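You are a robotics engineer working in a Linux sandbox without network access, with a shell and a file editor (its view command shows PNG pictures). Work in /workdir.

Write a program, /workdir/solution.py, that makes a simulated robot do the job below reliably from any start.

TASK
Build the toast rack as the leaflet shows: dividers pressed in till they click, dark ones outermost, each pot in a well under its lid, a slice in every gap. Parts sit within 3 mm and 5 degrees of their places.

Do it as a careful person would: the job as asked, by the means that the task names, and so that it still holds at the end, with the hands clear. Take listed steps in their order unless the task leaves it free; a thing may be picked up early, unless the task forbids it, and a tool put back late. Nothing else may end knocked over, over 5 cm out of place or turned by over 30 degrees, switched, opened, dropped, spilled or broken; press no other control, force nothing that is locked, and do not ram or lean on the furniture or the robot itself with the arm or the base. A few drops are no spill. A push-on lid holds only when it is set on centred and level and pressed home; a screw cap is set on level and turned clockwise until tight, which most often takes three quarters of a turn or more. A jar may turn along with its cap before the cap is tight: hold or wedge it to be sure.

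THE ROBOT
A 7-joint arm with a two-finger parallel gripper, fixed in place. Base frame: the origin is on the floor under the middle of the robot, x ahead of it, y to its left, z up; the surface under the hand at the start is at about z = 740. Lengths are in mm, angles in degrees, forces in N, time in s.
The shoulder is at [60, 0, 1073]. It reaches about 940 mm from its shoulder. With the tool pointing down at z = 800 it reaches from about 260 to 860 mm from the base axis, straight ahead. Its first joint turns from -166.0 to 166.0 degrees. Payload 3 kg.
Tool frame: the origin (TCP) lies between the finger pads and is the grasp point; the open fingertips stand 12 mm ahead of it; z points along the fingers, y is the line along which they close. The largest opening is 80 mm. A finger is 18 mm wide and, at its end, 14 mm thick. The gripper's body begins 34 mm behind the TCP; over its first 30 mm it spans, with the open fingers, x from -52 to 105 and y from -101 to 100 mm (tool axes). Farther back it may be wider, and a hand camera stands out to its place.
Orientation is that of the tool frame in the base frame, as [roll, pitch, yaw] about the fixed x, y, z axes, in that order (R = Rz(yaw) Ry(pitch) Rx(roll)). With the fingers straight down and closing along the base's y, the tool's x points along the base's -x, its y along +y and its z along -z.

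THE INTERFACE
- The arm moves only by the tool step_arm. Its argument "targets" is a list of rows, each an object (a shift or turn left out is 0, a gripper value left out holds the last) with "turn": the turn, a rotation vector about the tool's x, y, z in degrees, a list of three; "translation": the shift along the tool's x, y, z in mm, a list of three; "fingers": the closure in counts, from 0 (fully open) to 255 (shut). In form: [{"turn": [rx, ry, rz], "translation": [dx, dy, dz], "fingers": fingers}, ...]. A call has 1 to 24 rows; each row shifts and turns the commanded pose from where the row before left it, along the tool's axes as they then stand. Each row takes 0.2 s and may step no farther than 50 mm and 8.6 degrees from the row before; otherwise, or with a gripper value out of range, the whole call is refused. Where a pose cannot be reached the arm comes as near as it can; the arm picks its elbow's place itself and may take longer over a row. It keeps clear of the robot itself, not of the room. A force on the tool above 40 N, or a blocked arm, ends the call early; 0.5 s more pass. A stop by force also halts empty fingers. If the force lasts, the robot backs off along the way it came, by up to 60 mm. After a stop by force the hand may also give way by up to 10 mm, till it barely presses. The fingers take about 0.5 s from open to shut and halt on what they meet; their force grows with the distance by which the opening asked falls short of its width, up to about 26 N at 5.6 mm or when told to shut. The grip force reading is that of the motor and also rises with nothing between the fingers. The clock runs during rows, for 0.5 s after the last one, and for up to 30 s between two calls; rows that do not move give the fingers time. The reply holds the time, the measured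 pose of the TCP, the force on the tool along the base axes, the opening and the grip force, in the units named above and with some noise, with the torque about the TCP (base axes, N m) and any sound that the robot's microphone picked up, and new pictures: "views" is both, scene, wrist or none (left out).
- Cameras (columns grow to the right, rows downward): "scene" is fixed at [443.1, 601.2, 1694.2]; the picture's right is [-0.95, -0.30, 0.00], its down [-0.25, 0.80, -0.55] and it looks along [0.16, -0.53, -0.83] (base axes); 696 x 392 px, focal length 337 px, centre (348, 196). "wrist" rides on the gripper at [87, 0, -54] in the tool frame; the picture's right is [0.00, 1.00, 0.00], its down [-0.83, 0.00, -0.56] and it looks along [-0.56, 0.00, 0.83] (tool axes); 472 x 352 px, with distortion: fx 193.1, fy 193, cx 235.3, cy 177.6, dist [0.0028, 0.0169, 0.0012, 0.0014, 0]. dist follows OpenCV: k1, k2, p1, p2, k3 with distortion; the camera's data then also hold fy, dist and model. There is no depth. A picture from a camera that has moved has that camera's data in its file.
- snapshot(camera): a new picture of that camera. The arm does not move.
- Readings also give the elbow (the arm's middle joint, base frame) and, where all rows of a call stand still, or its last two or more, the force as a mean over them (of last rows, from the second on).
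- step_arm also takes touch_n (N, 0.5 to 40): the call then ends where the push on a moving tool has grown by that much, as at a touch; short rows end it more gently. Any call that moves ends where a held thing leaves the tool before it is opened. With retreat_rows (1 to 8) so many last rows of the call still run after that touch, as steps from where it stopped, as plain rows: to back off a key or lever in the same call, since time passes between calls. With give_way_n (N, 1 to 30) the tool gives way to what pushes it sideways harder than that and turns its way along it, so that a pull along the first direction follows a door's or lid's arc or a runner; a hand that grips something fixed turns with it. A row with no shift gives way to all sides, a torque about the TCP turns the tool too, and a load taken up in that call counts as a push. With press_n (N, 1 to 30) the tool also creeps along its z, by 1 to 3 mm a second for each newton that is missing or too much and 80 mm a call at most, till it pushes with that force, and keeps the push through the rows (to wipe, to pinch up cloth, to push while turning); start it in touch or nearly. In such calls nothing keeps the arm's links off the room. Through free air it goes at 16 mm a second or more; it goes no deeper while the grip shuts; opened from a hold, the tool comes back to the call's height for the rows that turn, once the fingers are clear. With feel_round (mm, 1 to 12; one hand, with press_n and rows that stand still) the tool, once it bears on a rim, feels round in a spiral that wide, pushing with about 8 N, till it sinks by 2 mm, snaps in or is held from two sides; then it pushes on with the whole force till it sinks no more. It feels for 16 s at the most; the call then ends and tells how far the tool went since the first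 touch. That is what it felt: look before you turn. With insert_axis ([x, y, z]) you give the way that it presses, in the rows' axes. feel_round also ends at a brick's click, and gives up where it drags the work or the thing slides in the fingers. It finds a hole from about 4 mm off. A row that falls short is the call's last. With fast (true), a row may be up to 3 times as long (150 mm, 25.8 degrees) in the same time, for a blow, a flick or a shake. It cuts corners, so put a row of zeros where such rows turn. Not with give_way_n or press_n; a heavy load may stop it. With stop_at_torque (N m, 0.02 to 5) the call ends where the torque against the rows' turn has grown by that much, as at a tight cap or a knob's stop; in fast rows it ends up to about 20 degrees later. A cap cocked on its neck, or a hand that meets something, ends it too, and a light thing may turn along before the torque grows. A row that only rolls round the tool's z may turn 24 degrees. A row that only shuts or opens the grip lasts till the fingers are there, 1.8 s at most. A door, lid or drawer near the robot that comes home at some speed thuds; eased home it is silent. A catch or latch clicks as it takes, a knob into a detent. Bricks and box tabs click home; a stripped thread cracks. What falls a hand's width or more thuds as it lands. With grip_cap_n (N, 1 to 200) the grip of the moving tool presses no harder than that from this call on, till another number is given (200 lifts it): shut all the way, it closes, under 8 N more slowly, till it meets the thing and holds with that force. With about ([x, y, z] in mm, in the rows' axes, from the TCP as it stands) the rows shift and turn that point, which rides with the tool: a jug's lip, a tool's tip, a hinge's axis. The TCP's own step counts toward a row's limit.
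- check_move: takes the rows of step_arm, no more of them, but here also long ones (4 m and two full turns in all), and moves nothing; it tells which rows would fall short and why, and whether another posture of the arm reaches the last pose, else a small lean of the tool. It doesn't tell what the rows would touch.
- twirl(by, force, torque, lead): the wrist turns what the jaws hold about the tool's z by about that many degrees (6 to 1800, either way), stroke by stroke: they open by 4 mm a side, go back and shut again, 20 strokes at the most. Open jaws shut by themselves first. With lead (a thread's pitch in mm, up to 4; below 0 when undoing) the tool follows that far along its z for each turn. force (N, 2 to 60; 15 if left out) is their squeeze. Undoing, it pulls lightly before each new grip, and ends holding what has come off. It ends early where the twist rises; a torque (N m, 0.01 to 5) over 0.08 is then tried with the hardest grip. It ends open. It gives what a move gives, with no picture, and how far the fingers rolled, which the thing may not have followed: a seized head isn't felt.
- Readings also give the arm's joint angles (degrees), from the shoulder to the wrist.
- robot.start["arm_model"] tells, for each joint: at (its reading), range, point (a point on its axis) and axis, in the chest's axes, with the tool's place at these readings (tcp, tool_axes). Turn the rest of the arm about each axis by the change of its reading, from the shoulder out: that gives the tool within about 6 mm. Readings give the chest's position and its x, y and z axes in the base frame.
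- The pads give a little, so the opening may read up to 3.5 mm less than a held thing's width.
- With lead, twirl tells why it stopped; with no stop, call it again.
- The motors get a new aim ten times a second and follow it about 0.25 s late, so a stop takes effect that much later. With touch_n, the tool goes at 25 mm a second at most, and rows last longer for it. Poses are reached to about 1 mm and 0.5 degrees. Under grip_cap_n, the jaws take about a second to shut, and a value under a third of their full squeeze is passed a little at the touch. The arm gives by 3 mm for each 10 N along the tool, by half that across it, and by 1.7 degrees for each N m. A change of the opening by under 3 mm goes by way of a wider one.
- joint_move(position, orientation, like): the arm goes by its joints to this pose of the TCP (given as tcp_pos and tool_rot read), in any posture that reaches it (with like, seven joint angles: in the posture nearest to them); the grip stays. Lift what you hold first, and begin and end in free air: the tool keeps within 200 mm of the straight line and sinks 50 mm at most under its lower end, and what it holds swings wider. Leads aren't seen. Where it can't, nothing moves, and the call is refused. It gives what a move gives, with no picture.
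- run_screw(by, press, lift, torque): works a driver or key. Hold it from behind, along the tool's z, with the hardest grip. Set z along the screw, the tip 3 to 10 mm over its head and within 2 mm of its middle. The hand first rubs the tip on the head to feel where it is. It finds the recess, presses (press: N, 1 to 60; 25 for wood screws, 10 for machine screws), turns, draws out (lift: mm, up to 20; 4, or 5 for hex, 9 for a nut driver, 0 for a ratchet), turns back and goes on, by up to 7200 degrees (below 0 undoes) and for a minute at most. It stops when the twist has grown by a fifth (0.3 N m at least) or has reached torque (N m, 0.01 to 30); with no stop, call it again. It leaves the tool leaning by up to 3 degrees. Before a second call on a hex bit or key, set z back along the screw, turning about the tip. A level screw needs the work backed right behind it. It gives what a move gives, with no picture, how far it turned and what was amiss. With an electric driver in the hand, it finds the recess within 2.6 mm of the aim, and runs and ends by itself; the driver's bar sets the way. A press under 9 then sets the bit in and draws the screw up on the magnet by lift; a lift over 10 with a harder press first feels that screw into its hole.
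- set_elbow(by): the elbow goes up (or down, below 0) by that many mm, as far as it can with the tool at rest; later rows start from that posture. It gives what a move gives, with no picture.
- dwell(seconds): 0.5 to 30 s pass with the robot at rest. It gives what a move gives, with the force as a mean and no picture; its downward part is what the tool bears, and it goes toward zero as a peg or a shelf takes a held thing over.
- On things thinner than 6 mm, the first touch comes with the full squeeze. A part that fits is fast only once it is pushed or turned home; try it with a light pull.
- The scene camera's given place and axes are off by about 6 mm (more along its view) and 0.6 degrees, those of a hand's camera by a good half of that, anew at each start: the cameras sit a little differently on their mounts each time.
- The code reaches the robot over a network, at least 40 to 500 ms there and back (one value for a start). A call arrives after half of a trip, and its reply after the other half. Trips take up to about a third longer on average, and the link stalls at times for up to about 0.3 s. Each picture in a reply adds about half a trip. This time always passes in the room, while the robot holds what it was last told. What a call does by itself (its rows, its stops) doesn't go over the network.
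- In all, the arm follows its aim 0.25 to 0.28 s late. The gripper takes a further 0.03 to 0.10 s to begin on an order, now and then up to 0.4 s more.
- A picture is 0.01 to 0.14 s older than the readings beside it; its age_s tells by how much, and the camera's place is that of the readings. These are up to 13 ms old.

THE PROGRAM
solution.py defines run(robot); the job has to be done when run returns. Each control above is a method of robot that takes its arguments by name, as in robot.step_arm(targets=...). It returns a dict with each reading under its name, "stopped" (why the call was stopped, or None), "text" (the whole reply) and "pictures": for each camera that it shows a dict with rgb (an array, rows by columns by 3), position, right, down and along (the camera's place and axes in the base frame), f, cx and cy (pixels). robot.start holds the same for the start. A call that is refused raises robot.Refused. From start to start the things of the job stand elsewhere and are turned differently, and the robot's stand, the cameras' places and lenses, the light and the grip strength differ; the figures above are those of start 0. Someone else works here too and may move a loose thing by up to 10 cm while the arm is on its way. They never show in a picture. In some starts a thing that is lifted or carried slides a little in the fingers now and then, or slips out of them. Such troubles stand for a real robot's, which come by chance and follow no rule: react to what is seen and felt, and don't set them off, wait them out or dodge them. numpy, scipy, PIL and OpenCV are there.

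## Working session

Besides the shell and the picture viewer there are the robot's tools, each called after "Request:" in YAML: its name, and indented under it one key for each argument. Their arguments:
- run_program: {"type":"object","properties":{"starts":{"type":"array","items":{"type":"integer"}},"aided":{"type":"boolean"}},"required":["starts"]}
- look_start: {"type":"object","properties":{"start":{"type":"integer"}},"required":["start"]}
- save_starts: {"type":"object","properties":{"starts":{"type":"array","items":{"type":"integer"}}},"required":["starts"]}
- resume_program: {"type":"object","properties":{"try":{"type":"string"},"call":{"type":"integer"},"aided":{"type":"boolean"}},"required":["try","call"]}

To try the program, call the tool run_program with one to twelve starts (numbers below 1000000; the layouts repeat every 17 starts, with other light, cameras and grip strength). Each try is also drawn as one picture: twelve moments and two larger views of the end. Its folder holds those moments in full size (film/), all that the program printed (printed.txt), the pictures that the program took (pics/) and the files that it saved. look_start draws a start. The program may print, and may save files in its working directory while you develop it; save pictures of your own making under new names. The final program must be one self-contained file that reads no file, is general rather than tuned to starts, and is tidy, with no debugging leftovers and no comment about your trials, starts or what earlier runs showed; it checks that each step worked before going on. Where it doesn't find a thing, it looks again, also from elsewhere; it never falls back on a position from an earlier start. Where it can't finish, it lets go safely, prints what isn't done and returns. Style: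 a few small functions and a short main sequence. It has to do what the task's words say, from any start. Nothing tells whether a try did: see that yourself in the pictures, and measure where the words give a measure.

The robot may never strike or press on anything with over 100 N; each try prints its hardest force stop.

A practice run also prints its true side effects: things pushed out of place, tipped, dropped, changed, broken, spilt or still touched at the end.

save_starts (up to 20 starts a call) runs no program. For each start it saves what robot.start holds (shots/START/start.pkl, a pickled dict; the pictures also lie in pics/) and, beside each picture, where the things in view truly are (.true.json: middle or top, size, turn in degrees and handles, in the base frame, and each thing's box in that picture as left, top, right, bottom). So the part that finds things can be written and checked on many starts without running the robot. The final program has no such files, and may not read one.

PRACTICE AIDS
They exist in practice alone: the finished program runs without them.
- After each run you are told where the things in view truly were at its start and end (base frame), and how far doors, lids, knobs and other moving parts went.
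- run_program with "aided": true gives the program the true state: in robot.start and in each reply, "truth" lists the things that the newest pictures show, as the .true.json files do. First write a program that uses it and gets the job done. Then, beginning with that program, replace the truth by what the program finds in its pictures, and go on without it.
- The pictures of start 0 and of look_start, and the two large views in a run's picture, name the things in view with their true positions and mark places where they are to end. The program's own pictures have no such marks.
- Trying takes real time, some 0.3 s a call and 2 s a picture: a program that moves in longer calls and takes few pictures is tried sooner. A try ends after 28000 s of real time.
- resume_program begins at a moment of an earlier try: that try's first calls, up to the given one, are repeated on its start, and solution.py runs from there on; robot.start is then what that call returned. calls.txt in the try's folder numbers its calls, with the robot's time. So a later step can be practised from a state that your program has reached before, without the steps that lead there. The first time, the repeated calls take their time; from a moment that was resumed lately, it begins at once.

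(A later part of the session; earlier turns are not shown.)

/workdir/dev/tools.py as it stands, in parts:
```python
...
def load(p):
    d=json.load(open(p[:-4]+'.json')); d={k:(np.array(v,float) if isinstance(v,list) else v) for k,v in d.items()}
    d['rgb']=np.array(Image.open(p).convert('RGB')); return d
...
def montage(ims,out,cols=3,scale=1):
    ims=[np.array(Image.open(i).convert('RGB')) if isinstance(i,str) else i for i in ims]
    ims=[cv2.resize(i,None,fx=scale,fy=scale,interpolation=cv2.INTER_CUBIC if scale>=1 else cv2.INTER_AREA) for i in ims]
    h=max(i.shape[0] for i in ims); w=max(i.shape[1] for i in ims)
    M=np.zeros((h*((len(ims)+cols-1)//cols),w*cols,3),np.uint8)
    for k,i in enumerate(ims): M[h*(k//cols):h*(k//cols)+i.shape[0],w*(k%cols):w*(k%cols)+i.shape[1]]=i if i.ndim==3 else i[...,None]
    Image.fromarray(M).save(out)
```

View /workdir/pics/b.png

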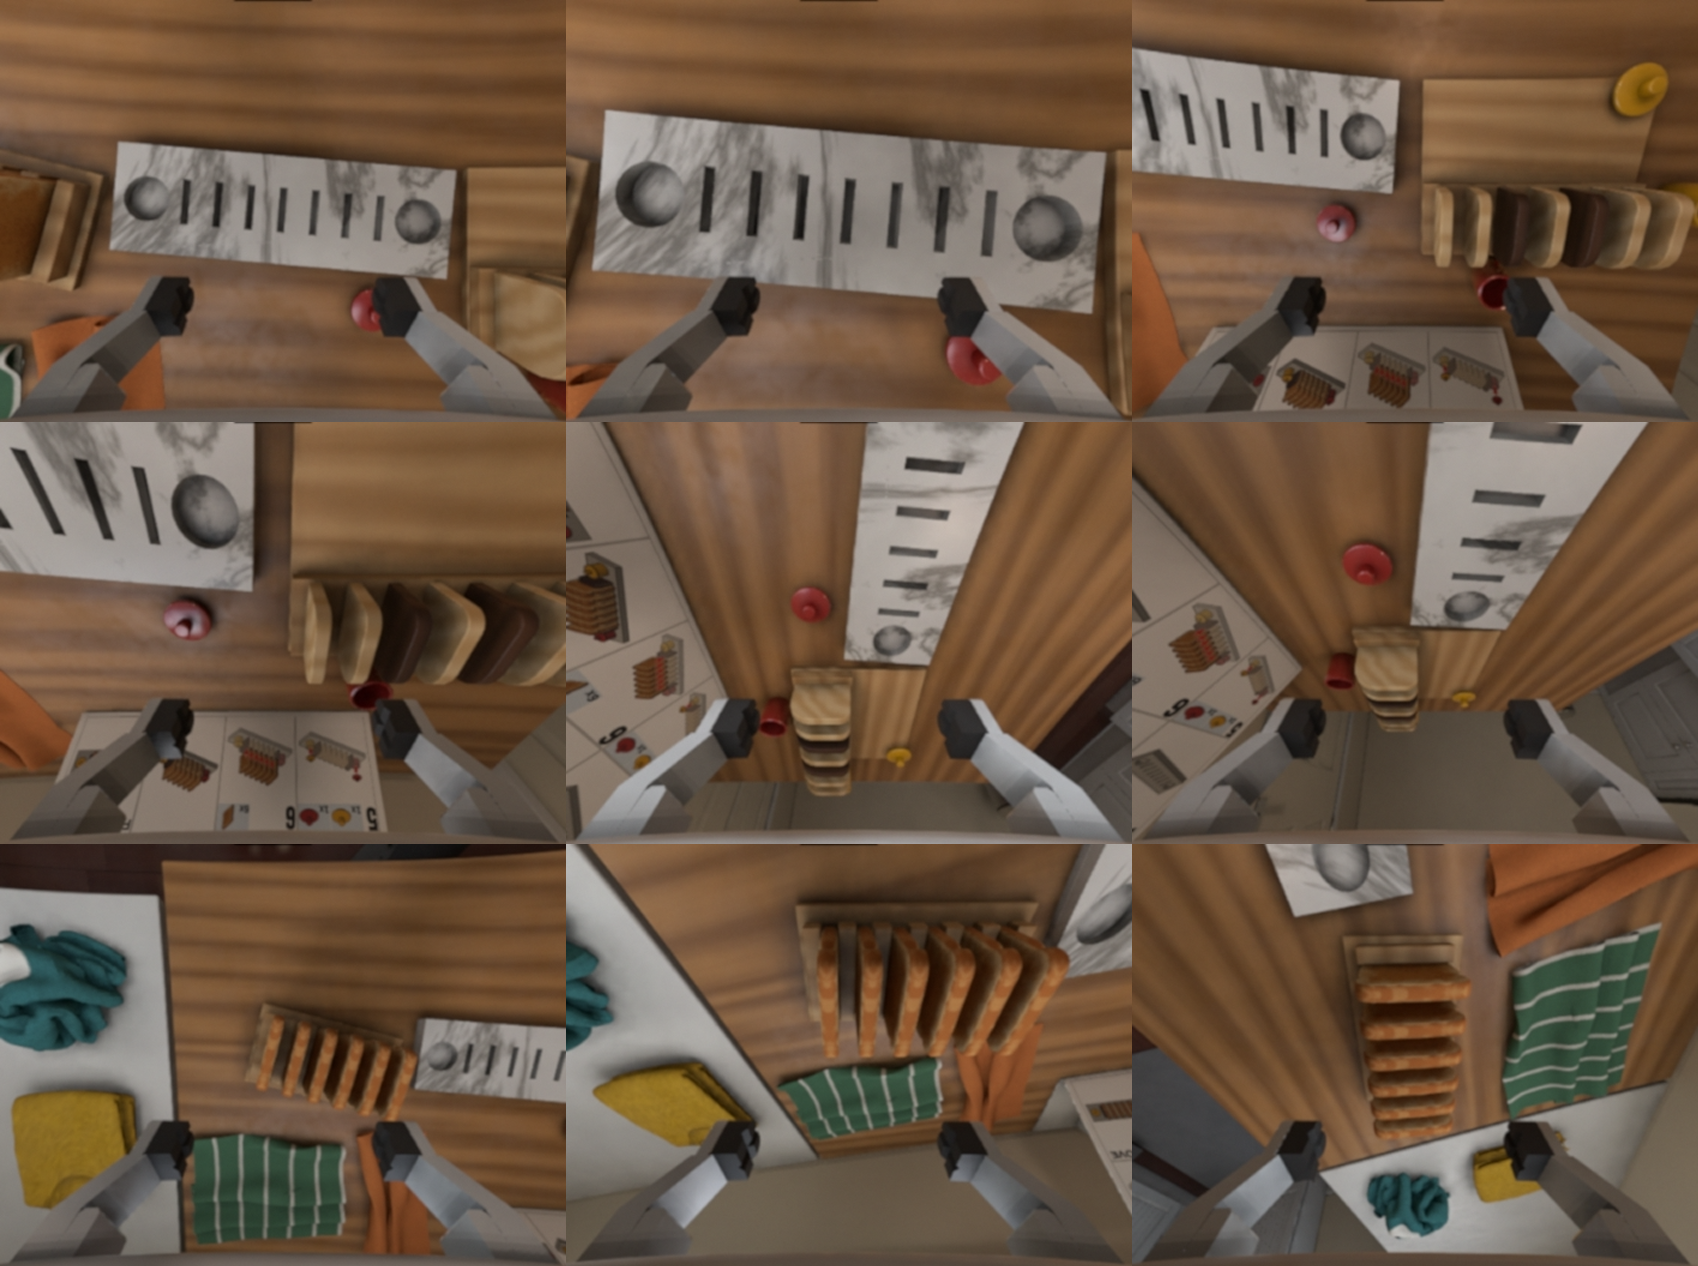

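```bash
cd /workdir/dev; cat >> tools.py <<'E'
def project(c,P):
    d=np.asarray(P,float)-c['position']; z=d@c['along']; x=d@c['right']/z; y=d@c['down']/z
    if 'dist' in c:
        k1,k2,p1,p2,k3=c['dist']; r=x*x+y*y; g=1+k1*r+k2*r*r+k3*r**3
        x,y=x*g+2*p1*x*y+p2*(r+2*x*x), y*g+p1*(r+2*y*y)+2*p2*x*y
    return np.stack([c['cx']+c['f']*x,c['cy']+c.get('fy',c['f'])*y],-1)
def plane(c,o,ex,ey,w,h,s=3):
    u,v=np.meshgrid(np.arange(-w*s//2,w*s//2+1)/s,np.arange(-h*s//2,h*s//2+1)/s)
    q=project(c,np.array(o)+u[...,None]*np.array(ex)+v[...,None]*np.array(ey)).astype(np.float32)
    return cv2.remap(c['rgb'],q[...,0],q[...,1],cv2.INTER_CUBIC)
def grid(im,s=3,step=10):
    im=im.copy();h,w=im.shape[:2]
    for k in range(-60,60):
        for j in range(-60,60):
            x,y=int(w//2+k*step*s),int(h//2+j*step*s)
            if 0<=x<w and 0<=y<h: cv2.circle(im,(x,y),2 if k%5==0 and j%5==0 else 1,(0,255,255) if k and j else (255,0,255),-1)
    return im
def ax(y): y=np.radians(y); return np.array([np.cos(y),np.sin(y),0])
E
python3 -c "
from tools import *
c=load('../runs/002_start0/pics/007_wrist.png')
print({k:v for k,v in c.items() if k!='rgb'})
im=plane(c,[606,-27,766],ax(85),ax(-5),400,140,3)
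Image.fromarray(grid(im)).save('../pics/a.png')
g=im.mean(2)
p=g[210-40:210+40].mean(0)
d=np.gradient(p)
from scipy.signal import find_peaks
print((find_peaks(-d,2)[0]-600)/3);print((find_peaks(d,2)[0]-600)/3)
p=g[:,600-6:600+6].mean(1);d=np.gradient(p)
print((find_peaks(-d,2)[0]-210)/3);print((find_peaks(d,2)[0]-210)/3)
"
```

```text
{'position': array([604.7, -27.4, 944.7]), 'right': array([-0.0024,  1.    ,  0.    ]), 'down': array([ 1.0e+00,  2.4e-03, -2.0e-04]), 'along': array([-2.e-04,  0.e+00, -1.e+00]), 'f': 193.1, 'cx': 235.3, 'cy': 177.6, 'fy': 193.0, 'dist': array([0.0028, 0.0169, 0.0012, 0.0014, 0.    ]), 'model': 'radial', 'age_s': 0.108}
[-178.         -174.         -114.          -78.          -72.66666667
  -41.66666667  -23.          -19.33333333   -5.33333333   30.66666667
   67.          103.          126.          187.        ]
[-190.         -165.33333333 -160.33333333 -157.33333333 -156.66666667
 -106.          -70.          -59.33333333  -34.          -13.66666667
    2.33333333   36.33333333   39.           75.33333333  111.33333333
  175.          199.33333333]
[-28.          57.66666667]
[-64.         -63.33333333  22.33333333]
```

View /workdir/pics/a.png

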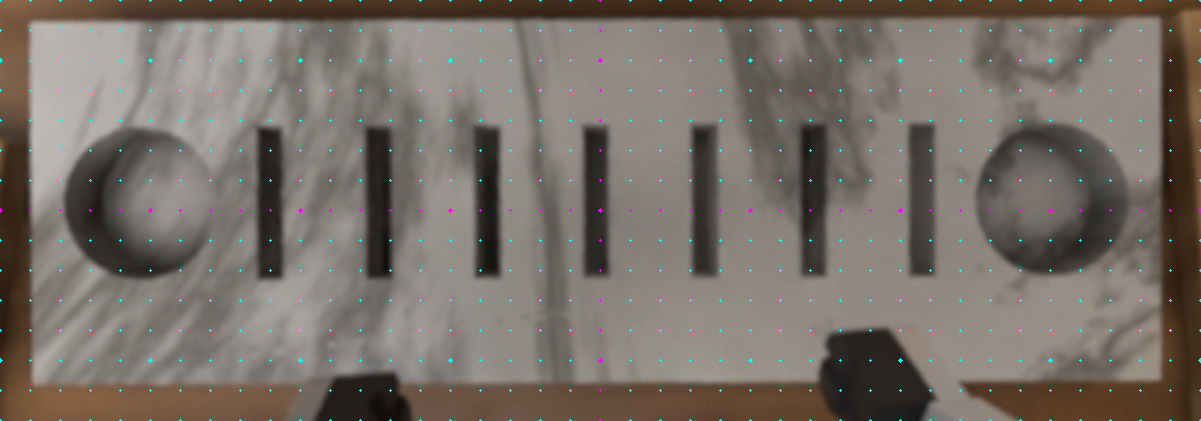

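View /workdir/runs/002_start0/film.png

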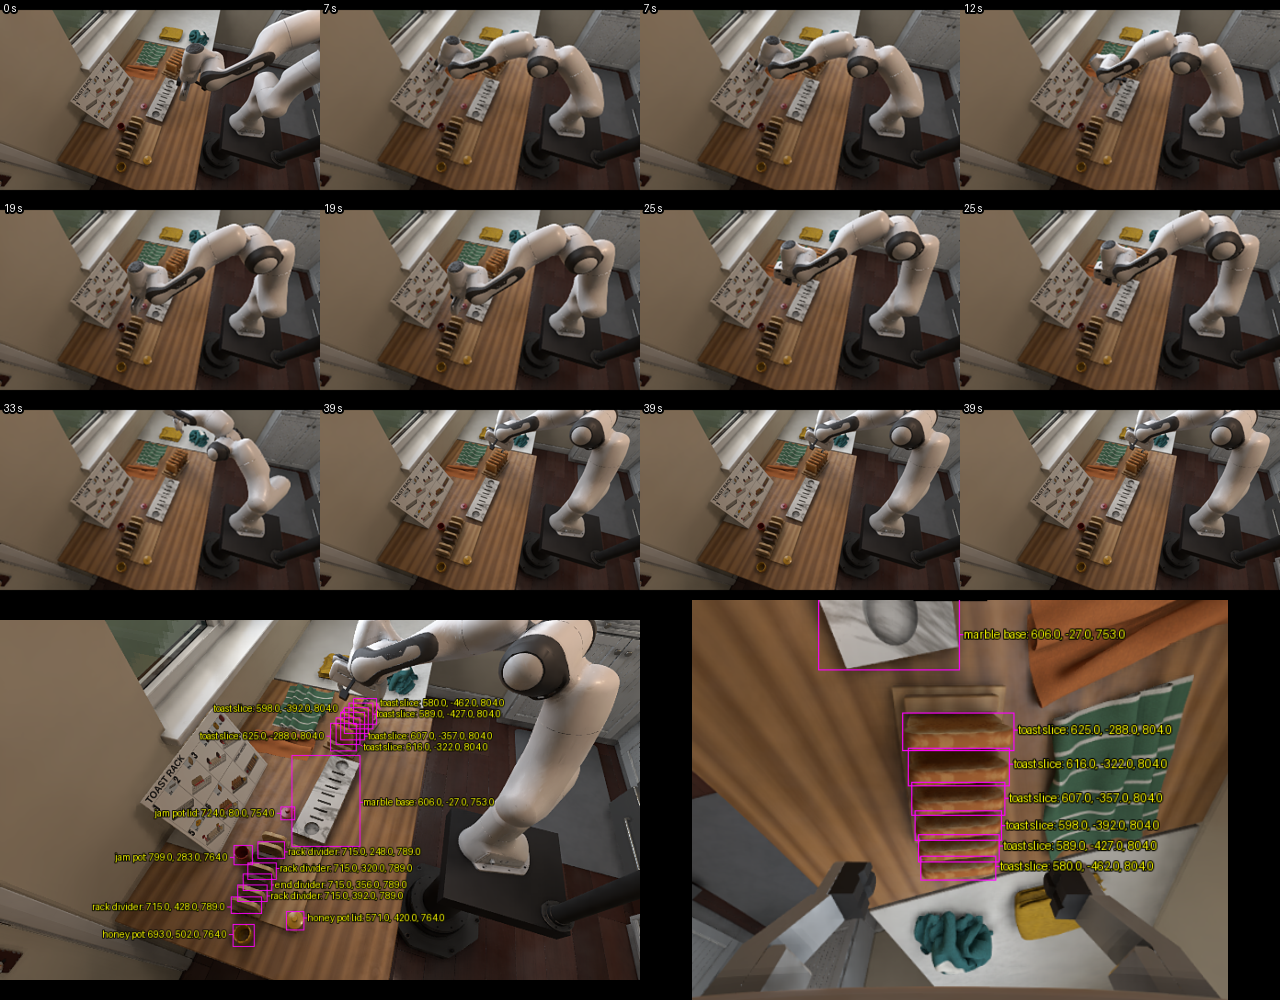

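```bash
cd /workdir; cat > dev/base0.py <<'E'
import numpy as np, pickle
from scipy.spatial.transform import Rotation as Rot
def down(yaw, lean=0.0):
    return (Rot.from_euler('xyz',[180,0,180+yaw],degrees=True)*Rot.from_euler('y',lean,degrees=True))
def ax(y): y=np.radians(y); return np.array([np.cos(y),np.sin(y),0])
def cnt(w): return int(round(255*(1-w/80)))
def at(p,z): return np.array([p[0],p[1],z])
STD={'clock','tcp_pos','tool_rot','wrist_force','wrist_torque','gripper_width','grasp_force','joint angles','elbow','chest position','chest axes','mean force',"joints allow a turn about the tool's z of"}
class Arm:
    def __init__(s,robot):
        s.r=robot; s.last=robot.start
    @property
    def p(s): return np.array(s.last['tcp_pos'])
    @property
    def R(s): return Rot.from_euler('xyz',s.last['tool_rot'],degrees=True)
    def rows(s,p,R,step=45,turn=8):
        p=np.array(p,float); rv=(s.R.inv()*R).as_rotvec(degrees=True)
        n=max(1,int(np.ceil(max(np.linalg.norm(p-s.p)/step,np.linalg.norm(rv)/turn))))
        out=[];d=(p-s.p)/n;C=s.R
        for i in range(n):
            out.append({'translation':C.inv().apply(d).tolist(),'turn':(rv/n).tolist()})
            C=C*Rot.from_rotvec(rv/n,degrees=True)
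        return out
    def step(s,rows,tag='',**kw):
        o=s.last=s.r.step_arm(targets=rows,**kw)
        print(tag,o['clock'],o['tcp_pos'],o['tool_rot'],'F',o.get('mean force',o['wrist_force']),'T',o['wrist_torque'],'w',o['gripper_width'],o['grasp_force'],o['stopped'],[l for l in o['text'].split('\n') if l.split(':')[0] not in STD])
        return o
    def go(s,p,R=None,step=45,turn=8,fingers=None,hold=0,**kw):
        rows=s.rows(p,R if R is not None else s.R,step,turn)+[{} for _ in range(hold)]
        if fingers is not None: rows[0]['fingers']=fingers
        for i in range(0,len(rows),24):
            k=dict(kw)
            if i+24<len(rows): k.pop('views',None)
            s.step(rows[i:i+24],str(np.round(p,1)),**k)
        return s.last
    def fine(s,p,R,**kw):
        s.go(p,R,fingers=kw.pop('fingers',None)); return s.go(p,R,**kw)
    def grip(s,w,**kw):
        return s.step([{'fingers':cnt(w)},{},{}],'grip',**kw)
    def look(s,target,dist,R,**kw):
        cam=np.array(target)-dist*R.apply([-0.5635,0,0.8261])
        return s.go(cam-R.apply([87,0,-54]),R,hold=2,views='wrist',**kw)
    def truth(s,n):
        for t in s.last.get('truth',[]):
            if n in t['name']: print('   ',t['name'],t['centre'],t['yaw'],t['tilt'],t['foot_top_z'])
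E
cat dev/base0.py - > solution.py <<'E'
def run(robot):
    a=Arm(robot)
    B=np.array([606,-27,766.]); u=ax(85)
    def pick(y):
        a.go([715,y,920],down(0),fingers=cnt(22))
        a.fine([715,y,850],down(0),views='wrist')
        a.go([715,y,814],down(0),step=12,hold=2,views='wrist')
        a.grip(0,views='wrist')
        a.go([715,y,840],down(0),step=6,hold=2)
        a.go([715,y,920],down(0),step=20,hold=3,views='wrist')
    for y,k in ((248,2),(356,3)):
        pick(y); a.truth('divider')
        S=B+36*k*u
        a.go(at(S,920),down(-5))
        a.fine(at(S,836),down(-5),views='wrist')
        for z in range(830,802,-2):
            o=a.step([{'translation':[0,0,2 if z<830 else 6]},{},{},{}],str(z))
            if o['stopped']: break
        a.step([{},{}],views='wrist'); a.truth('divider')
        a.grip(22)
        a.go(at(S,920),down(-5),views='wrist'); a.truth('divider'); a.truth('base')
    pick(212)
    a.go([480,250,920],down(0))
    a.go([480,250,815],down(0)*Rot.from_euler('x',30,degrees=True))
    a.go([480,250,785],touch_n=2)
    a.grip(80)
    a.go([480,250,900],down(0),views='wrist')
    a.look([480,250,750],150,down(0,34.3)); a.truth('divider')
    a.look([571,420,760],130,down(0,-10))
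    a.go([600,480,900],down(0))
    a.look([693,502,765],150,down(0,-10))
    a.go([693,502,900],down(0))
    a.look([715,230,770],200,down(0,10))
E
```

```text
(no output)
```

Request:
run_program:
  starts: [0]
  aided: true

```text
start 0: the program ran to its end; ended at 110 s after 72 calls; force stops 0; side effects: none; picture: runs/003_start0/film.png
truly, at the start (base frame, mm): marble base middle [606.0, -27.0, 753.0], turned -95.0 degrees; jam pot middle [799.0, 283.0, 764.0], turned -14.0 degrees; jam pot lid middle [724.0, 80.0, 754.0], turned -84.0 degrees; honey pot middle [693.0, 502.0, 764.0], turned -178.0 degrees; honey pot lid middle [571.0, 420.0, 764.0], turned -107.0 degrees; toast slice middle [625.0, -288.0, 804.0], turned -14.0 degrees; toast slice middle [616.0, -322.0, 804.0], turned -14.0 degrees; toast slice middle [607.0, -357.0, 804.0], turned -14.0 degrees; toast slice middle [598.0, -392.0, 804.0], turned -14.0 degrees; toast slice middle [589.0, -427.0, 804.0], turned -14.0 degrees; toast slice middle [580.0, -462.0, 804.0], turned -14.0 degrees; end divider middle [715.0, 356.0, 789.0], turned -90.0 degrees; rack divider middle [715.0, 428.0, 789.0], turned -90.0 degrees; rack divider middle [715.0, 392.0, 789.0], turned -90.0 degrees; rack divider middle [715.0, 320.0, 789.0], turned -90.0 degrees; rack divider middle [715.0, 248.0, 789.0], turned -90.0 degrees
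truly, at the end (base frame, mm): marble base middle [606.0, -27.0, 753.0], turned -95.0 degrees; jam pot middle [799.0, 283.0, 764.0], turned -14.0 degrees; jam pot lid middle [724.0, 80.0, 754.0], turned -84.0 degrees; honey pot middle [693.0, 502.0, 764.0], turned -178.0 degrees; honey pot lid middle [571.0, 420.0, 764.0], turned -107.0 degrees; toast slice middle [625.0, -288.0, 804.0], turned -14.0 degrees; toast slice middle [616.0, -322.0, 804.0], turned -14.0 degrees; toast slice middle [607.0, -357.0, 804.0], turned -14.0 degrees; toast slice middle [598.0, -392.0, 804.0], turned -14.0 degrees; toast slice middle [589.0, -427.0, 804.0], turned -14.0 degrees; toast slice middle [580.0, -462.0, 804.0], turned -14.0 degrees; end divider middle [619.0, 81.0, 799.0], turned -95.0 degrees; rack divider middle [715.0, 428.0, 789.0], turned -90.0 degrees; rack divider middle [715.0, 392.0, 789.0], turned -90.0 degrees; rack divider middle [715.0, 320.0, 789.0], turned -90.0 degrees; rack divider middle [612.0, 45.0, 792.0], turned -94.0 degrees
1.5 0.0 None []
[715 212 814] 84.6 [713.7, 211.7, 815.2] [179.7, -0.1, -179.6] F [0.05, 0.29, -0.46] T [0.02, -0.03, -0.02] w 21.5 0.1 None []
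grip 86.1 [713.7, 211.7, 815.2] [179.7, -0.1, -179.7] F [0.13, 0.11, 0.02] T [-0.01, 0.0, 0.01] w 11.7 26.0 None []
[715 212 840] 88.2 [717.1, 211.1, 840.1] [-179.8, 0.0, 179.9] F [0.0, 0.13, -0.07] T [0.04, -0.02, 0.01] w 11.7 25.8 None []
[715 212 920] 90.2 [713.8, 212.3, 920.8] [-179.8, 0.0, 179.9] F [-0.07, 0.15, -0.1] T [0.05, -0.01, -0.02] w 11.7 26.2 None []
[480 250 920] 92.2 [480.3, 248.8, 917.9] [179.9, 0.1, -180.0] F [0.0, 0.1, -0.5] T [0.01, 0.0, -0.01] w 11.7 26.6 None []
[480 250 815] 93.7 [481.1, 250.4, 816.7] [-150.1, 0.1, -179.8] F [0.1, 0.9, 1.0] T [-0.02, -0.01, 0.0] w 11.7 26.0 None []
[480 250 785] 95.4 [481.2, 249.9, 795.8] [-150.2, 0.0, -179.8] F [0.0, 1.0, 1.5] T [-0.03, -0.01, -0.01] w 11.7 26.1 stopped in row 1: the force on the tool changed by as much as was asked; the commanded pose now lies on the row's line, as far along as the tool got ["stopped in row 1: the force on the tool changed by as much as was asked; the commanded pose now lies on the row's line, as far along as the tool got"]
grip 97.1 [481.0, 249.9, 794.9] [-150.1, -0.1, -179.8] F [0.05, -0.02, 0.09] T [-0.04, 0.03, -0.05] w 79.5 0.1 None []
[480 250 900] 98.5 [478.4, 249.7, 900.6] [-180.0, 0.3, 179.7] F [0.0, -0.3, -0.6] T [0.0, -0.06, 0.01] w 79.4 0.0 None []
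[521.4 250.  806.4] 100.6 [521.0, 251.7, 805.5] [-179.9, -34.5, -179.7] F [-0.15, 0.12, -0.37] T [-0.04, -0.02, -0.01] w 79.4 0.0 None []
    end divider [619.0, 81.0, 799.0] -95.0 12 [754.0, 844.0]
    rack divider [715.0, 428.0, 789.0] -90.0 0 [752.0, 826.0]
    rack divider [715.0, 392.0, 789.0] -90.0 0 [752.0, 826.0]
    rack divider [715.0, 320.0, 789.0] -90.0 0 [752.0, 826.0]
    rack divider [612.0, 45.0, 792.0] -94.0 0 [755.0, 829.0]
[575.3 420.  815. ] 102.8 [576.2, 419.1, 815.0] [179.7, 10.0, 179.7] F [0.44, 0.38, -0.14] T [0.0, -0.03, 0.03] w 79.4 0.1 None []
[600 480 900] 104.2 [598.0, 481.3, 901.8] [-179.8, 0.1, 179.9] F [-0.3, 0.3, 0.1] T [0.01, -0.02, 0.01] w 79.4 0.1 None []
[683.3 502.  834.3] 105.9 [683.4, 502.5, 833.4] [179.9, 9.8, -179.8] F [0.71, 0.13, -0.14] T [0.0, 0.0, 0.02] w 79.4 0.1 None []
[693 502 900] 107.3 [693.0, 500.2, 899.3] [180.0, 0.1, 180.0] F [-0.5, -0.7, 0.4] T [-0.01, 0.0, -0.01] w 79.4 0.0 None []
[709. 230. 884.] 110.0 [708.9, 229.6, 884.4] [180.0, -9.7, -179.9] F [0.08, -0.21, 0.03] T [-0.02, -0.01, -0.01] w 79.4 0.0 None []
```

```bash
cd /workdir; grep -v 'divider \[715' runs/003_start0/printed.txt | head -64 | sed 's/None \[\]//' | cut -c1-200;  cd dev; python3 -c "
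from tools import *
f=sorted(glob.glob('../runs/003_start0/pics/*wrist.png'));print(len(f))
montage([f[i] for i in (1,2,4,5,6,7,11,12,13,14,19,20,21,22,23)],'../pics/b.png',4,1)
"
```

```text
[715 248 920] 2.5 [717.8, 248.8, 918.0] [180.0, -0.1, 180.0] F [-0.3, 0.0, 0.1] T [0.03, -0.01, 0.01] w 21.8 0.1 
[715 248 850] 3.5 [714.6, 248.6, 850.1] [179.9, 0.1, 179.9] F [0.2, -0.2, 0.2] T [0.01, -0.01, 0.0] w 21.8 0.1 
[715 248 850] 4.3 [714.3, 248.4, 850.6] [180.0, 0.0, 179.9] F [-0.5, -0.7, -0.4] T [0.01, 0.05, 0.03] w 21.8 0.0 
[715 248 814] 6.2 [713.8, 246.7, 813.7] [180.0, 0.0, 179.9] F [0.03, 0.03, -0.08] T [-0.01, 0.02, -0.02] w 21.8 0.0 
grip 7.7 [713.8, 246.7, 813.8] [179.9, 0.0, 179.9] F [-0.09, 0.44, 0.26] T [0.0, -0.03, 0.02] w 11.6 26.1 
[715 248 840] 9.7 [714.0, 248.2, 841.0] [180.0, 0.0, 179.9] F [-0.24, 0.12, -0.26] T [0.02, 0.0, 0.02] w 11.6 26.1 
[715 248 920] 11.8 [715.9, 248.7, 920.2] [180.0, 0.0, -179.6] F [-0.02, 0.19, -0.18] T [0.01, -0.02, 0.01] w 11.6 26.2 
    rack divider [717.0, 249.0, 896.0] -90.0 0 [859.0, 933.0]
[612.3  44.7 920. ] 13.6 [612.7, 44.5, 921.4] [-179.8, 0.1, 174.9] F [0.7, 0.2, 0.2] T [0.0, -0.01, 0.02] w 11.6 26.0 
[612.3  44.7 836. ] 14.6 [614.1, 43.2, 837.6] [-179.8, 0.2, 175.0] F [0.2, 0.1, 0.0] T [0.03, 0.03, 0.02] w 11.6 25.6 
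[612.3  44.7 836. ] 15.4 [612.0, 44.8, 835.2] [179.8, -0.1, 175.0] F [-0.6, -0.6, 0.1] T [-0.02, 0.01, -0.01] w 11.6 26.1 
830 16.9 [610.9, 45.7, 828.6] [179.8, -0.1, 175.0] F [0.22, 0.19, -0.59] T [-0.02, -0.02, -0.03] w 11.6 25.8 
828 18.3 [611.0, 45.7, 826.5] [179.8, -0.1, 175.0] F [-0.03, -0.47, -0.55] T [-0.02, 0.03, -0.01] w 11.6 26.3 
826 19.7 [611.0, 45.4, 824.9] [180.0, -0.1, 175.0] F [0.03, -2.07, 1.38] T [-0.14, 0.05, 0.05] w 11.6 26.3 
824 21.2 [610.3, 45.6, 822.0] [-180.0, 0.1, 175.0] F [1.57, -2.39, 0.63] T [-0.13, -0.04, 0.04] w 11.6 25.9 
822 22.6 [610.5, 45.5, 820.0] [-180.0, 0.0, 175.0] F [0.94, -2.65, 0.84] T [-0.15, 0.0, 0.05] w 11.6 25.8 
820 24.0 [610.5, 45.6, 818.2] [-180.0, 0.0, 175.0] F [0.87, -2.78, 0.65] T [-0.18, -0.03, 0.08] w 11.6 26.0 
818 25.4 [610.3, 45.0, 815.9] [179.8, 0.1, 175.0] F [0.88, -3.95, 0.75] T [-0.05, -0.07, 0.06] w 11.6 26.7 None ['heard: snap']
816 26.9 [610.3, 45.0, 815.9] [179.8, 0.0, 175.0] F [-0.78, -3.41, 5.04] T [-0.02, 0.01, 0.06] w 11.6 26.1 
814 28.3 [610.3, 45.0, 815.9] [179.8, 0.0, 175.0] F [-2.9, -3.39, 9.25] T [-0.05, 0.02, 0.08] w 11.6 26.4 
812 29.7 [610.3, 45.0, 815.9] [179.8, 0.1, 175.0] F [-4.29, -3.55, 13.83] T [-0.04, 0.07, 0.1] w 11.6 26.3 
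810 31.1 [610.4, 45.0, 815.9] [179.8, 0.1, 175.0] F [-6.33, -3.52, 18.45] T [-0.05, 0.11, 0.09] w 11.6 25.5 
808 32.5 [610.4, 45.0, 815.8] [179.8, 0.2, 175.0] F [-8.26, -3.93, 22.7] T [-0.06, 0.06, 0.04] w 11.6 26.7 
806 33.9 [610.7, 44.9, 814.7] [179.8, 0.5, 175.0] F [-5.61, -3.15, 23.5] T [-0.09, -0.01, 0.06] w 11.6 26.0 
804 35.4 [611.3, 44.9, 812.0] [179.8, 0.5, 175.0] F [-4.36, -5.01, 22.36] T [-0.09, 0.0, 0.1] w 11.6 26.5 
 36.4 [611.3, 44.9, 812.0] [179.8, 0.5, 175.0] F [-4.28, -5.26, 22.28] T [-0.05, 0.0, 0.07] w 11.6 26.0 
    rack divider [612.0, 45.0, 791.0] -95.0 0 [754.0, 828.0]
grip 38.3 [611.2, 45.2, 811.9] [179.8, 0.5, 175.0] F [-0.27, 0.01, 0.27] T [0.02, 0.02, 0.0] w 21.6 0.1 None ['heard: pop']
[612.3  44.7 920. ] 39.5 [609.4, 47.3, 909.1] [180.0, -0.6, 175.1] F [-0.5, -0.8, -0.8] T [-0.01, 0.02, 0.02] w 21.6 0.0 
    rack divider [612.0, 45.0, 791.0] -95.0 0 [754.0, 828.0]
    marble base [606.0, -27.0, 753.0] -95.0 0 [740.0, 766.0]
[715 356 920] 41.9 [716.7, 357.3, 921.4] [179.9, -0.4, -179.8] F [0.6, 0.8, 0.0] T [0.0, 0.0, -0.01] w 21.6 0.0 
[715 356 850] 42.9 [716.1, 354.9, 850.5] [179.9, 0.0, 179.5] F [0.1, -0.8, 0.4] T [-0.01, 0.02, 0.0] w 21.6 0.0 
[715 356 850] 43.8 [715.7, 355.7, 849.3] [-179.8, 0.1, -179.7] F [0.1, -0.2, -0.2] T [-0.04, 0.02, 0.01] w 21.6 0.1 
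[715 356 814] 45.4 [713.5, 355.7, 812.9] [-179.8, 0.0, 179.8] F [0.11, 0.33, -0.19] T [0.03, -0.01, -0.04] w 21.6 0.1 
grip 46.9 [713.5, 355.6, 813.0] [-179.8, 0.0, 179.8] F [0.02, 0.15, 0.25] T [0.02, 0.0, 0.0] w 11.6 26.2 
[715 356 840] 49.0 [716.3, 355.7, 840.3] [179.7, -0.1, 179.9] F [0.11, -0.13, -0.39] T [0.01, -0.01, -0.02] w 11.6 25.6 
[715 356 920] 51.0 [715.3, 356.9, 919.8] [-179.9, 0.2, -179.8] F [0.06, -0.44, -0.37] T [0.0, -0.01, -0.01] w 11.6 25.9 
    end divider [717.0, 357.0, 896.0] -90.0 0 [859.0, 933.0]
    rack divider [612.0, 45.0, 791.0] -95.0 0 [754.0, 828.0]
[615.4  80.6 920. ] 53.1 [615.2, 78.0, 920.0] [179.9, -0.3, 175.0] F [-0.4, 0.1, -0.9] T [-0.04, 0.02, 0.03] w 11.6 25.9 
[615.4  80.6 836. ] 54.1 [615.6, 82.0, 836.3] [-179.8, 0.2, 174.9] F [0.2, 0.0, -0.6] T [0.01, -0.03, -0.03] w 11.6 25.7 
[615.4  80.6 836. ] 54.9 [615.9, 80.3, 835.3] [-179.8, 0.1, 174.9] F [-0.9, 0.3, 0.4] T [-0.03, 0.02, -0.01] w 11.6 25.9 
830 56.4 [615.2, 80.1, 829.6] [179.7, 0.0, 175.4] F [0.02, 0.14, -0.59] T [-0.01, 0.01, 0.01] w 11.6 25.7 
828 57.8 [615.2, 79.9, 827.7] [179.7, 0.0, 175.4] F [-0.16, -0.1, -0.31] T [-0.01, 0.0, 0.0] w 11.6 25.6 
826 59.2 [615.4, 79.9, 827.0] [179.7, 0.1, 175.4] F [-0.65, -0.17, 2.78] T [-0.03, -0.05, -0.01] w 11.6 26.1 
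824 60.6 [615.6, 79.9, 826.9] [179.8, 0.1, 175.4] F [-2.2, -0.16, 6.58] T [-0.04, -0.03, 0.0] w 11.6 26.7 
822 62.0 [615.9, 80.0, 826.8] [179.8, 0.2, 175.4] F [-3.88, -0.36, 10.63] T [-0.05, -0.04, -0.02] w 11.6 25.9 
820 63.5 [615.8, 80.0, 826.6] [179.7, 0.5, 175.4] F [-3.69, -0.2, 14.42] T [-0.03, -0.11, -0.01] w 11.6 25.7 
818 64.9 [616.5, 80.2, 826.7] [179.8, 0.5, 175.4] F [-6.92, -0.66, 19.26] T [-0.07, -0.08, -0.03] w 11.6 26.0 
816 66.3 [616.7, 80.3, 826.3] [179.7, 0.7, 175.4] F [-7.3, -0.42, 22.45] T [-0.05, -0.13, -0.01] w 11.6 26.3 
814 67.7 [616.5, 80.5, 824.1] [179.7, 0.6, 175.4] F [-7.86, -0.21, 21.6] T [-0.09, -0.12, -0.01] w 11.6 26.3 
812 69.2 [617.0, 80.2, 823.0] [179.6, 0.6, 175.4] F [-8.19, 0.31, 22.43] T [-0.02, -0.09, 0.02] w 11.6 26.0 
810 70.6 [617.5, 80.4, 819.8] [179.7, 0.6, 175.4] F [-7.12, -0.19, 20.37] T [-0.02, -0.11, -0.02] w 11.6 26.0 
808 72.0 [616.9, 80.4, 819.0] [179.7, 0.7, 175.4] F [-6.58, -0.01, 20.95] T [-0.06, -0.15, -0.02] w 11.6 25.9 
806 73.4 [616.7, 80.8, 816.8] [179.7, 0.7, 175.4] F [-7.85, -0.06, 21.81] T [-0.06, -0.13, -0.02] w 11.6 26.8 
804 74.8 [616.7, 80.5, 814.1] [179.6, 0.5, 175.4] F [-9.23, 0.66, 22.36] T [0.0, -0.07, 0.0] w 11.6 26.3 
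 75.9 [617.0, 80.5, 814.2] [179.6, 0.6, 175.4] F [-8.0, 0.7, 22.31] T [-0.01, -0.08, 0.01] w 11.6 25.8 
    end divider [619.0, 80.0, 799.0] -95.0 12 [754.0, 844.0]
    rack divider [612.0, 45.0, 791.0] -95.0 0 [754.0, 828.0]
grip 78.4 [617.2, 80.5, 814.5] [179.6, 0.6, 175.4] F [-0.06, 0.22, -0.24] T [0.02, 0.01, 0.01] w 21.5 0.1 
[615.4  80.6 920. ] 79.6 [613.7, 81.0, 908.9] [-179.9, -0.5, 174.9] F [1.1, -0.1, -0.4] T [0.02, -0.01, -0.01] w 21.5 0.0 
    end divider [619.0, 81.0, 799.0] -95.0 12 [754.0, 844.0]
    rack divider [612.0, 45.0, 792.0] -94.0 0 [755.0, 829.0]
24
```

View /workdir/pics/b.png

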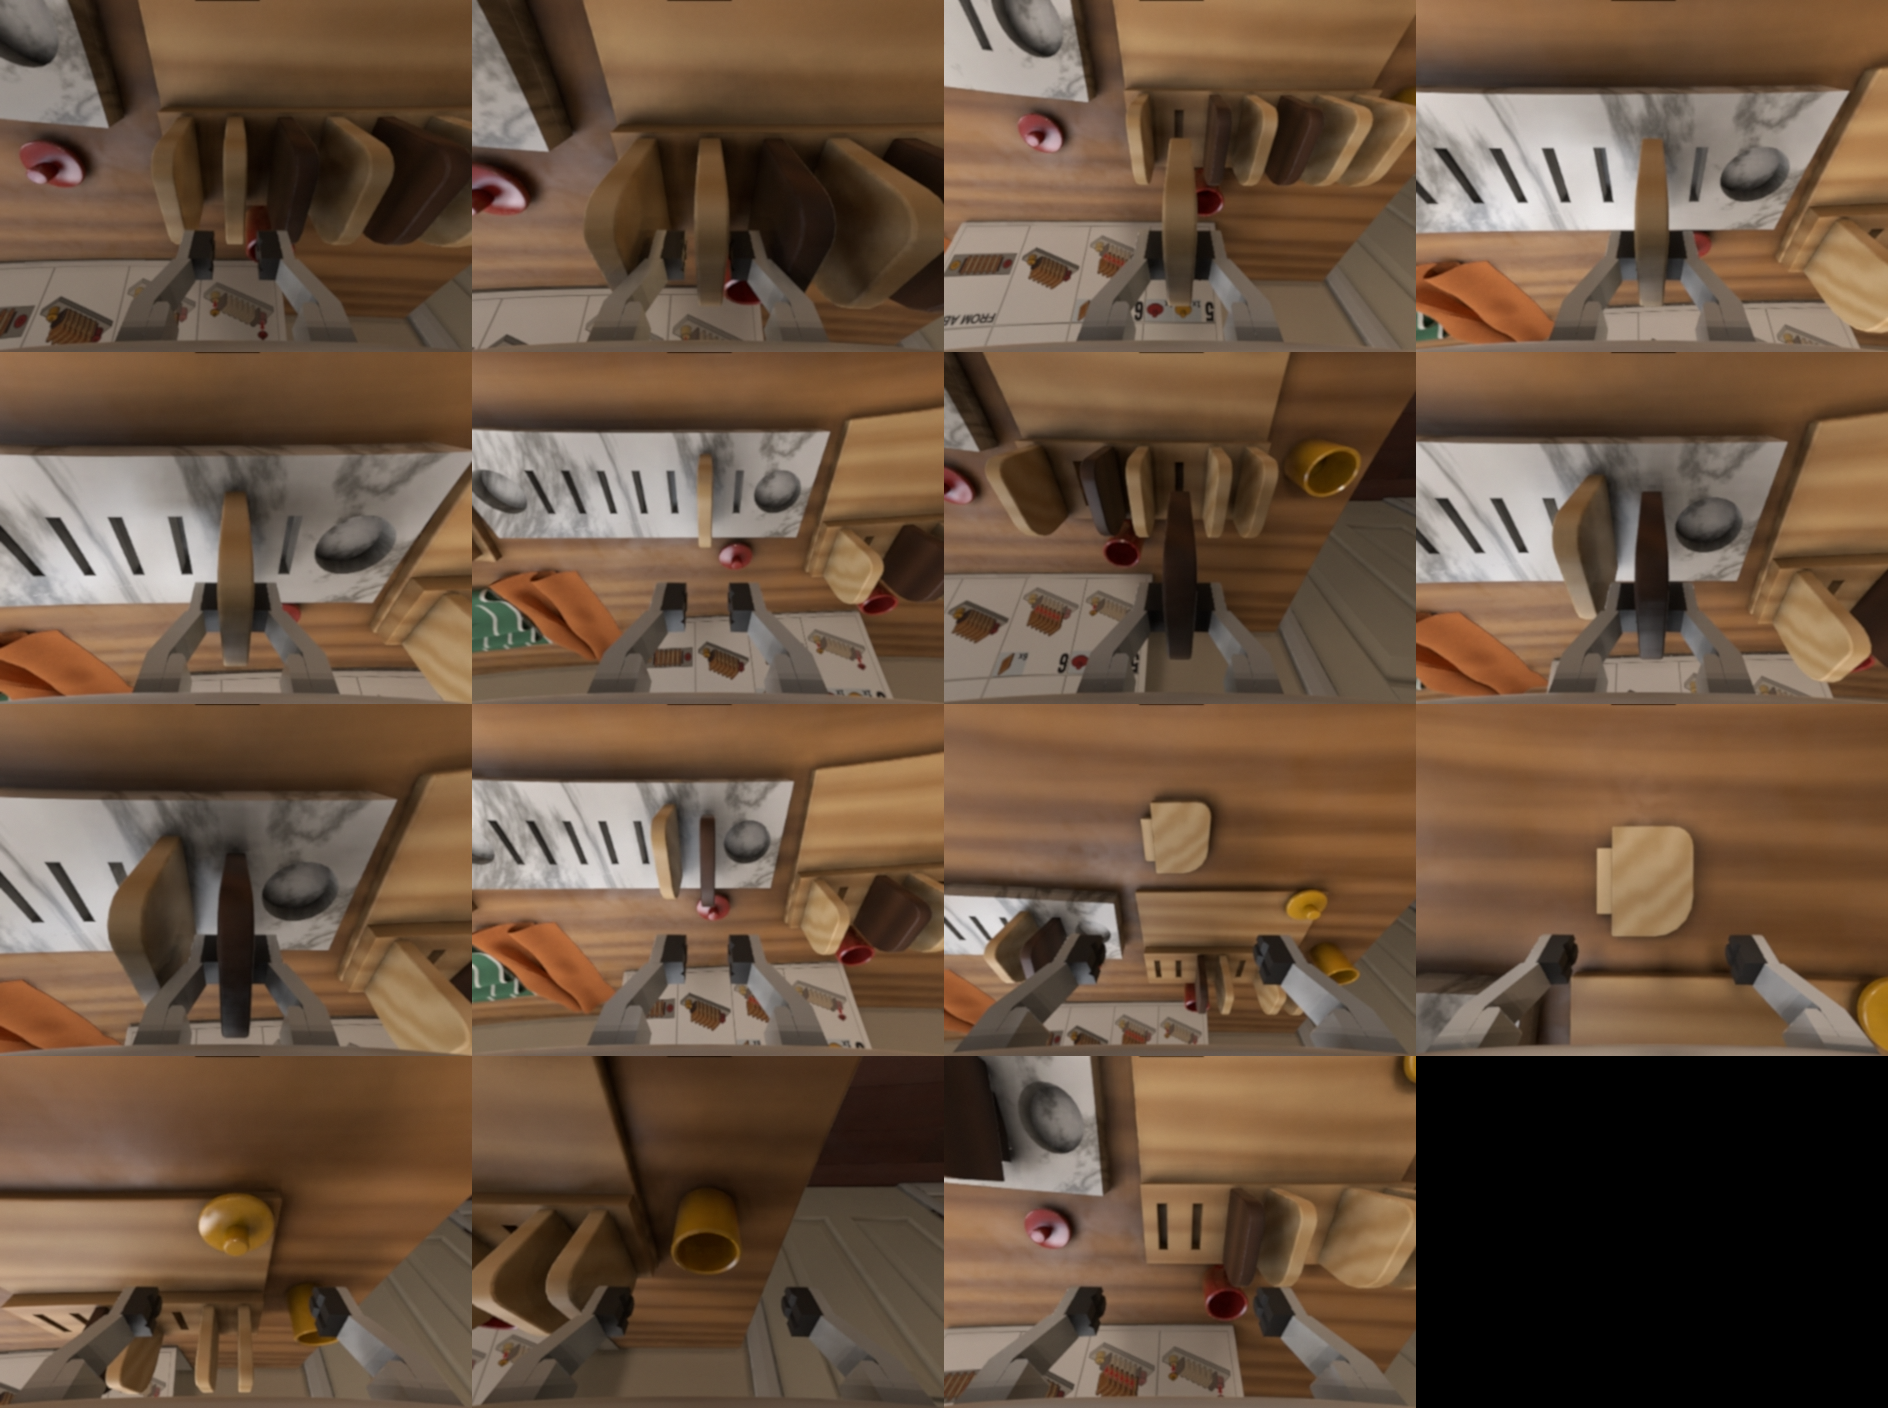

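```bash
cd /workdir; cat dev/base0.py - > solution.py <<'E'
def run(robot):
    a=Arm(robot)
    B=np.array([606,-27,766.]); u=ax(85)
    def pick(y):
        a.go([715,y,920],down(0),fingers=cnt(22))
        a.go([715,y,850],down(0))
        a.go([715,y,814],down(0),step=12)
        for i in range(4 if y==248 else 1): a.go([715,y,814],down(0))
        a.grip(0); off=np.array([715,y,814])-a.p; off[1:]=0
        a.go([715,y,920],down(0),step=20)
        return off
    for y,k,e in ((248,2,(0,0)),(320,1,(2,0)),(392,0,(0,2)),(428,-1,(-2,-2)),(356,3,(3,1))):
        print('=====',e)
        off=pick(y)
        S=B+36*k*u-off+[*e,0]
        a.go(at(S,920),down(-5))
        a.go(at(S,838),down(-5))
        a.fine(at(S,831),down(-5))
        a.step([{}]*3,'feel',press_n=12,feel_round=5)
        a.step([{}]*6,'relax',give_way_n=1)
        a.grip(22)
        a.go(at(a.p,920),down(-5),views='wrist'); a.truth('divider'); a.truth('base')
    print('===== pot')
    a.go([693,502,900],down(30),fingers=0)
    a.fine([693,502,820],down(30),views='wrist')
    a.fine([693,502,780],down(30),views='wrist')
    a.grip(0,views='wrist')
    a.go([693,502,900],views='wrist'); a.truth('honey')
    W=B+151*u
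    a.go(at(W,900),down(-95))
    a.fine(at(W,815),down(-95),views='wrist')
    a.fine(at(W,810),down(-95))
    a.go(at(W,785),touch_n=4,step=5,views='both'); a.truth('honey')
    a.step([{}]*3,'feel',press_n=8,feel_round=4,views='wrist'); a.truth('honey')
    a.grip(70)
    a.go(at(a.p,900),views='wrist'); a.truth('honey')
    print('===== lid')
    a.go([571,420,900],down(0),fingers=cnt(40))
    a.fine([571,420,800],down(0),views='wrist')
    a.fine([571,420,778],down(0),touch_n=3,views='wrist')
    a.grip(0,views='wrist')
    a.go([571,420,900],views='wrist'); a.truth('honey')
    a.go(at(W,900),down(-95))
    a.fine(at(W,840),down(-95),views='wrist')
    a.go(at(W,800),touch_n=3,step=5,views='wrist'); a.truth('honey')
    a.step([{}]*3,'feel',press_n=8,feel_round=3,views='wrist'); a.truth('honey')
    a.grip(40)
    a.go(at(a.p,960),views='wrist'); a.truth('honey')
    print('===== toast')
    for T,k in (((625,-288),1.5),((607,-357),.5)):
        a.go(at(T,980),down(-14),fingers=cnt(23))
        a.fine(at(T,880),down(-14),views='wrist')
        a.fine(at(T,847),down(-14),touch_n=3,views='wrist')
        a.grip(0,views='wrist',grip_cap_n=10)
        a.go(at(T,980),step=20,views='wrist'); a.truth('toast')
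        G=B+36*k*u
        a.go(at(G,980),down(-5))
        a.fine(at(G,930),down(-5),views='wrist')
        a.fine(at(G,868),down(-5),touch_n=3)
        a.go(at(G,850),touch_n=2,step=2,views='wrist')
        a.grip(23)
        a.go(at(a.p,980),step=20,views='wrist'); a.truth('toast')
E
```

```text
(no output)
```

Request:
run_program:
  starts: [0]
  aided: true

```text
start 0: the program ran to its end; ended at 281 s after 135 calls; force stops 2, the hardest at 40 N; side effects: none; picture: runs/004_start0/film.png
truly, at the start (base frame, mm): marble base middle [606.0, -27.0, 753.0], turned -95.0 degrees; jam pot middle [799.0, 283.0, 764.0], turned -14.0 degrees; jam pot lid middle [724.0, 80.0, 754.0], turned -84.0 degrees; honey pot middle [693.0, 502.0, 764.0], turned -178.0 degrees; honey pot lid middle [571.0, 420.0, 764.0], turned -107.0 degrees; toast slice middle [625.0, -288.0, 804.0], turned -14.0 degrees; toast slice middle [616.0, -322.0, 804.0], turned -14.0 degrees; toast slice middle [607.0, -357.0, 804.0], turned -14.0 degrees; toast slice middle [598.0, -392.0, 804.0], turned -14.0 degrees; toast slice middle [589.0, -427.0, 804.0], turned -14.0 degrees; toast slice middle [580.0, -462.0, 804.0], turned -14.0 degrees; end divider middle [715.0, 356.0, 789.0], turned -90.0 degrees; rack divider middle [715.0, 428.0, 789.0], turned -90.0 degrees; rack divider middle [715.0, 392.0, 789.0], turned -90.0 degrees; rack divider middle [715.0, 320.0, 789.0], turned -90.0 degrees; rack divider middle [715.0, 248.0, 789.0], turned -90.0 degrees
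truly, at the end (base frame, mm): marble base middle [606.0, -27.0, 753.0], turned -95.0 degrees; jam pot middle [799.0, 283.0, 764.0], turned -14.0 degrees; jam pot lid middle [724.0, 80.0, 754.0], turned -84.0 degrees; honey pot middle [620.0, 124.0, 776.0], turned 66.0 degrees; honey pot lid middle [621.0, 125.0, 807.0], turned 164.0 degrees; toast slice middle [600.0, -4.0, 848.0], turned -4.0 degrees; toast slice middle [616.0, -322.0, 804.0], turned -14.0 degrees; toast slice middle [602.0, 68.0, 852.0], turned 1.0 degrees; end divider middle [616.0, 82.0, 799.0], turned -95.0 degrees; rack divider middle [600.0, -60.0, 799.0], turned -95.0 degrees; rack divider middle [612.0, 45.0, 791.0], turned -95.0 degrees; rack divider middle [715.0, 212.0, 789.0], turned -90.0 degrees; end divider middle [715.0, 284.0, 789.0], turned -90.0 degrees; divider board middle [660.0, 320.0, 752.0], turned -90.0 degrees; toast rack leaflet middle [979.0, 100.0, 873.0], turned -90.0 degrees; orange napkin middle [870.0, -236.0, 747.0], its own corners [[738.0, -276.0, 741.0], [995.0, -285.0, 741.0], [1001.0, -152.0, 741.0], [739.0, -178.0, 741.0]], 46% lying open
[608.9, -7.3, 925.5] [179.6, 0.4, 175.1] F [-1.0, 0.9, 5.2] T [0.01, 0.04, 0.0] w 15.6 10.1 stopped in row 2: the force on the tool passed its limit at 40 N (the readings are from after the stop); the commanded pose is now the measured one ['stops so far: 2, the hardest at 40 N', 'stopped in row 2: the force on the tool passed its limit at 40 N (the readings are from after the stop); the commanded pose is now the measured one']
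[607.6  -9.1 868. ] 275.1 [609.1, -7.1, 925.6] [179.6, 0.4, 175.2] F [-1.7, 0.9, 2.7] T [0.0, 0.06, -0.02] w 15.6 9.7 stopped in row 1: the force on the tool changed by as much as was asked; the commanded pose now lies on the row's line, as far along as the tool got ['stops so far: 2, the hardest at 40 N', "stopped in row 1: the force on the tool changed by as much as was asked; the commanded pose now lies on the row's line, as far along as the tool got"]
[607.6  -9.1 850. ] 276.1 [609.2, -7.1, 925.6] [179.6, 0.4, 175.2] F [1.0, 0.4, 1.5] T [0.01, 0.01, 0.0] w 15.6 9.9 stopped in row 2: the force on the tool changed by as much as was asked; the commanded pose now lies on the row's line, as far along as the tool got ['stops so far: 2, the hardest at 40 N', "stopped in row 2: the force on the tool changed by as much as was asked; the commanded pose now lies on the row's line, as far along as the tool got"]
[607.6  -9.1 850. ] 277.2 [609.2, -7.0, 925.7] [179.6, 0.3, 175.2] F [0.7, 0.3, 1.1] T [0.02, 0.01, -0.02] w 15.6 9.9 stopped in row 2: the force on the tool changed by as much as was asked; the commanded pose now lies on the row's line, as far along as the tool got ['stops so far: 2, the hardest at 40 N', "stopped in row 2: the force on the tool changed by as much as was asked; the commanded pose now lies on the row's line, as far along as the tool got"]
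grip 279.2 [609.1, -6.9, 926.0] [179.6, 0.3, 175.2] F [0.18, 0.18, 0.39] T [-0.02, 0.0, -0.01] w 22.9 0.0 None ['stops so far: 2, the hardest at 40 N']
[609.1  -6.9 980. ] 280.4 [609.2, -7.8, 980.5] [179.6, 0.3, 175.2] F [0.2, -0.2, 0.7] T [0.02, -0.01, 0.01] w 22.9 0.0 None ['stops so far: 2, the hardest at 40 N']
    toast slice [600.0, -4.0, 846.0] -4.0 167 [823.0, 870.0]
    toast slice [616.0, -322.0, 804.0] -14.0 90 [752.0, 857.0]
    toast slice [602.0, 34.0, 896.0] -4.0 46 [844.0, 948.0]
    toast slice [598.0, -391.0, 804.0] -14.0 90 [752.0, 857.0]
    toast slice [589.0, -427.0, 804.0] -14.0 90 [752.0, 857.0]
    toast slice [580.0, -462.0, 804.0] -14.0 90 [752.0, 857.0]
```

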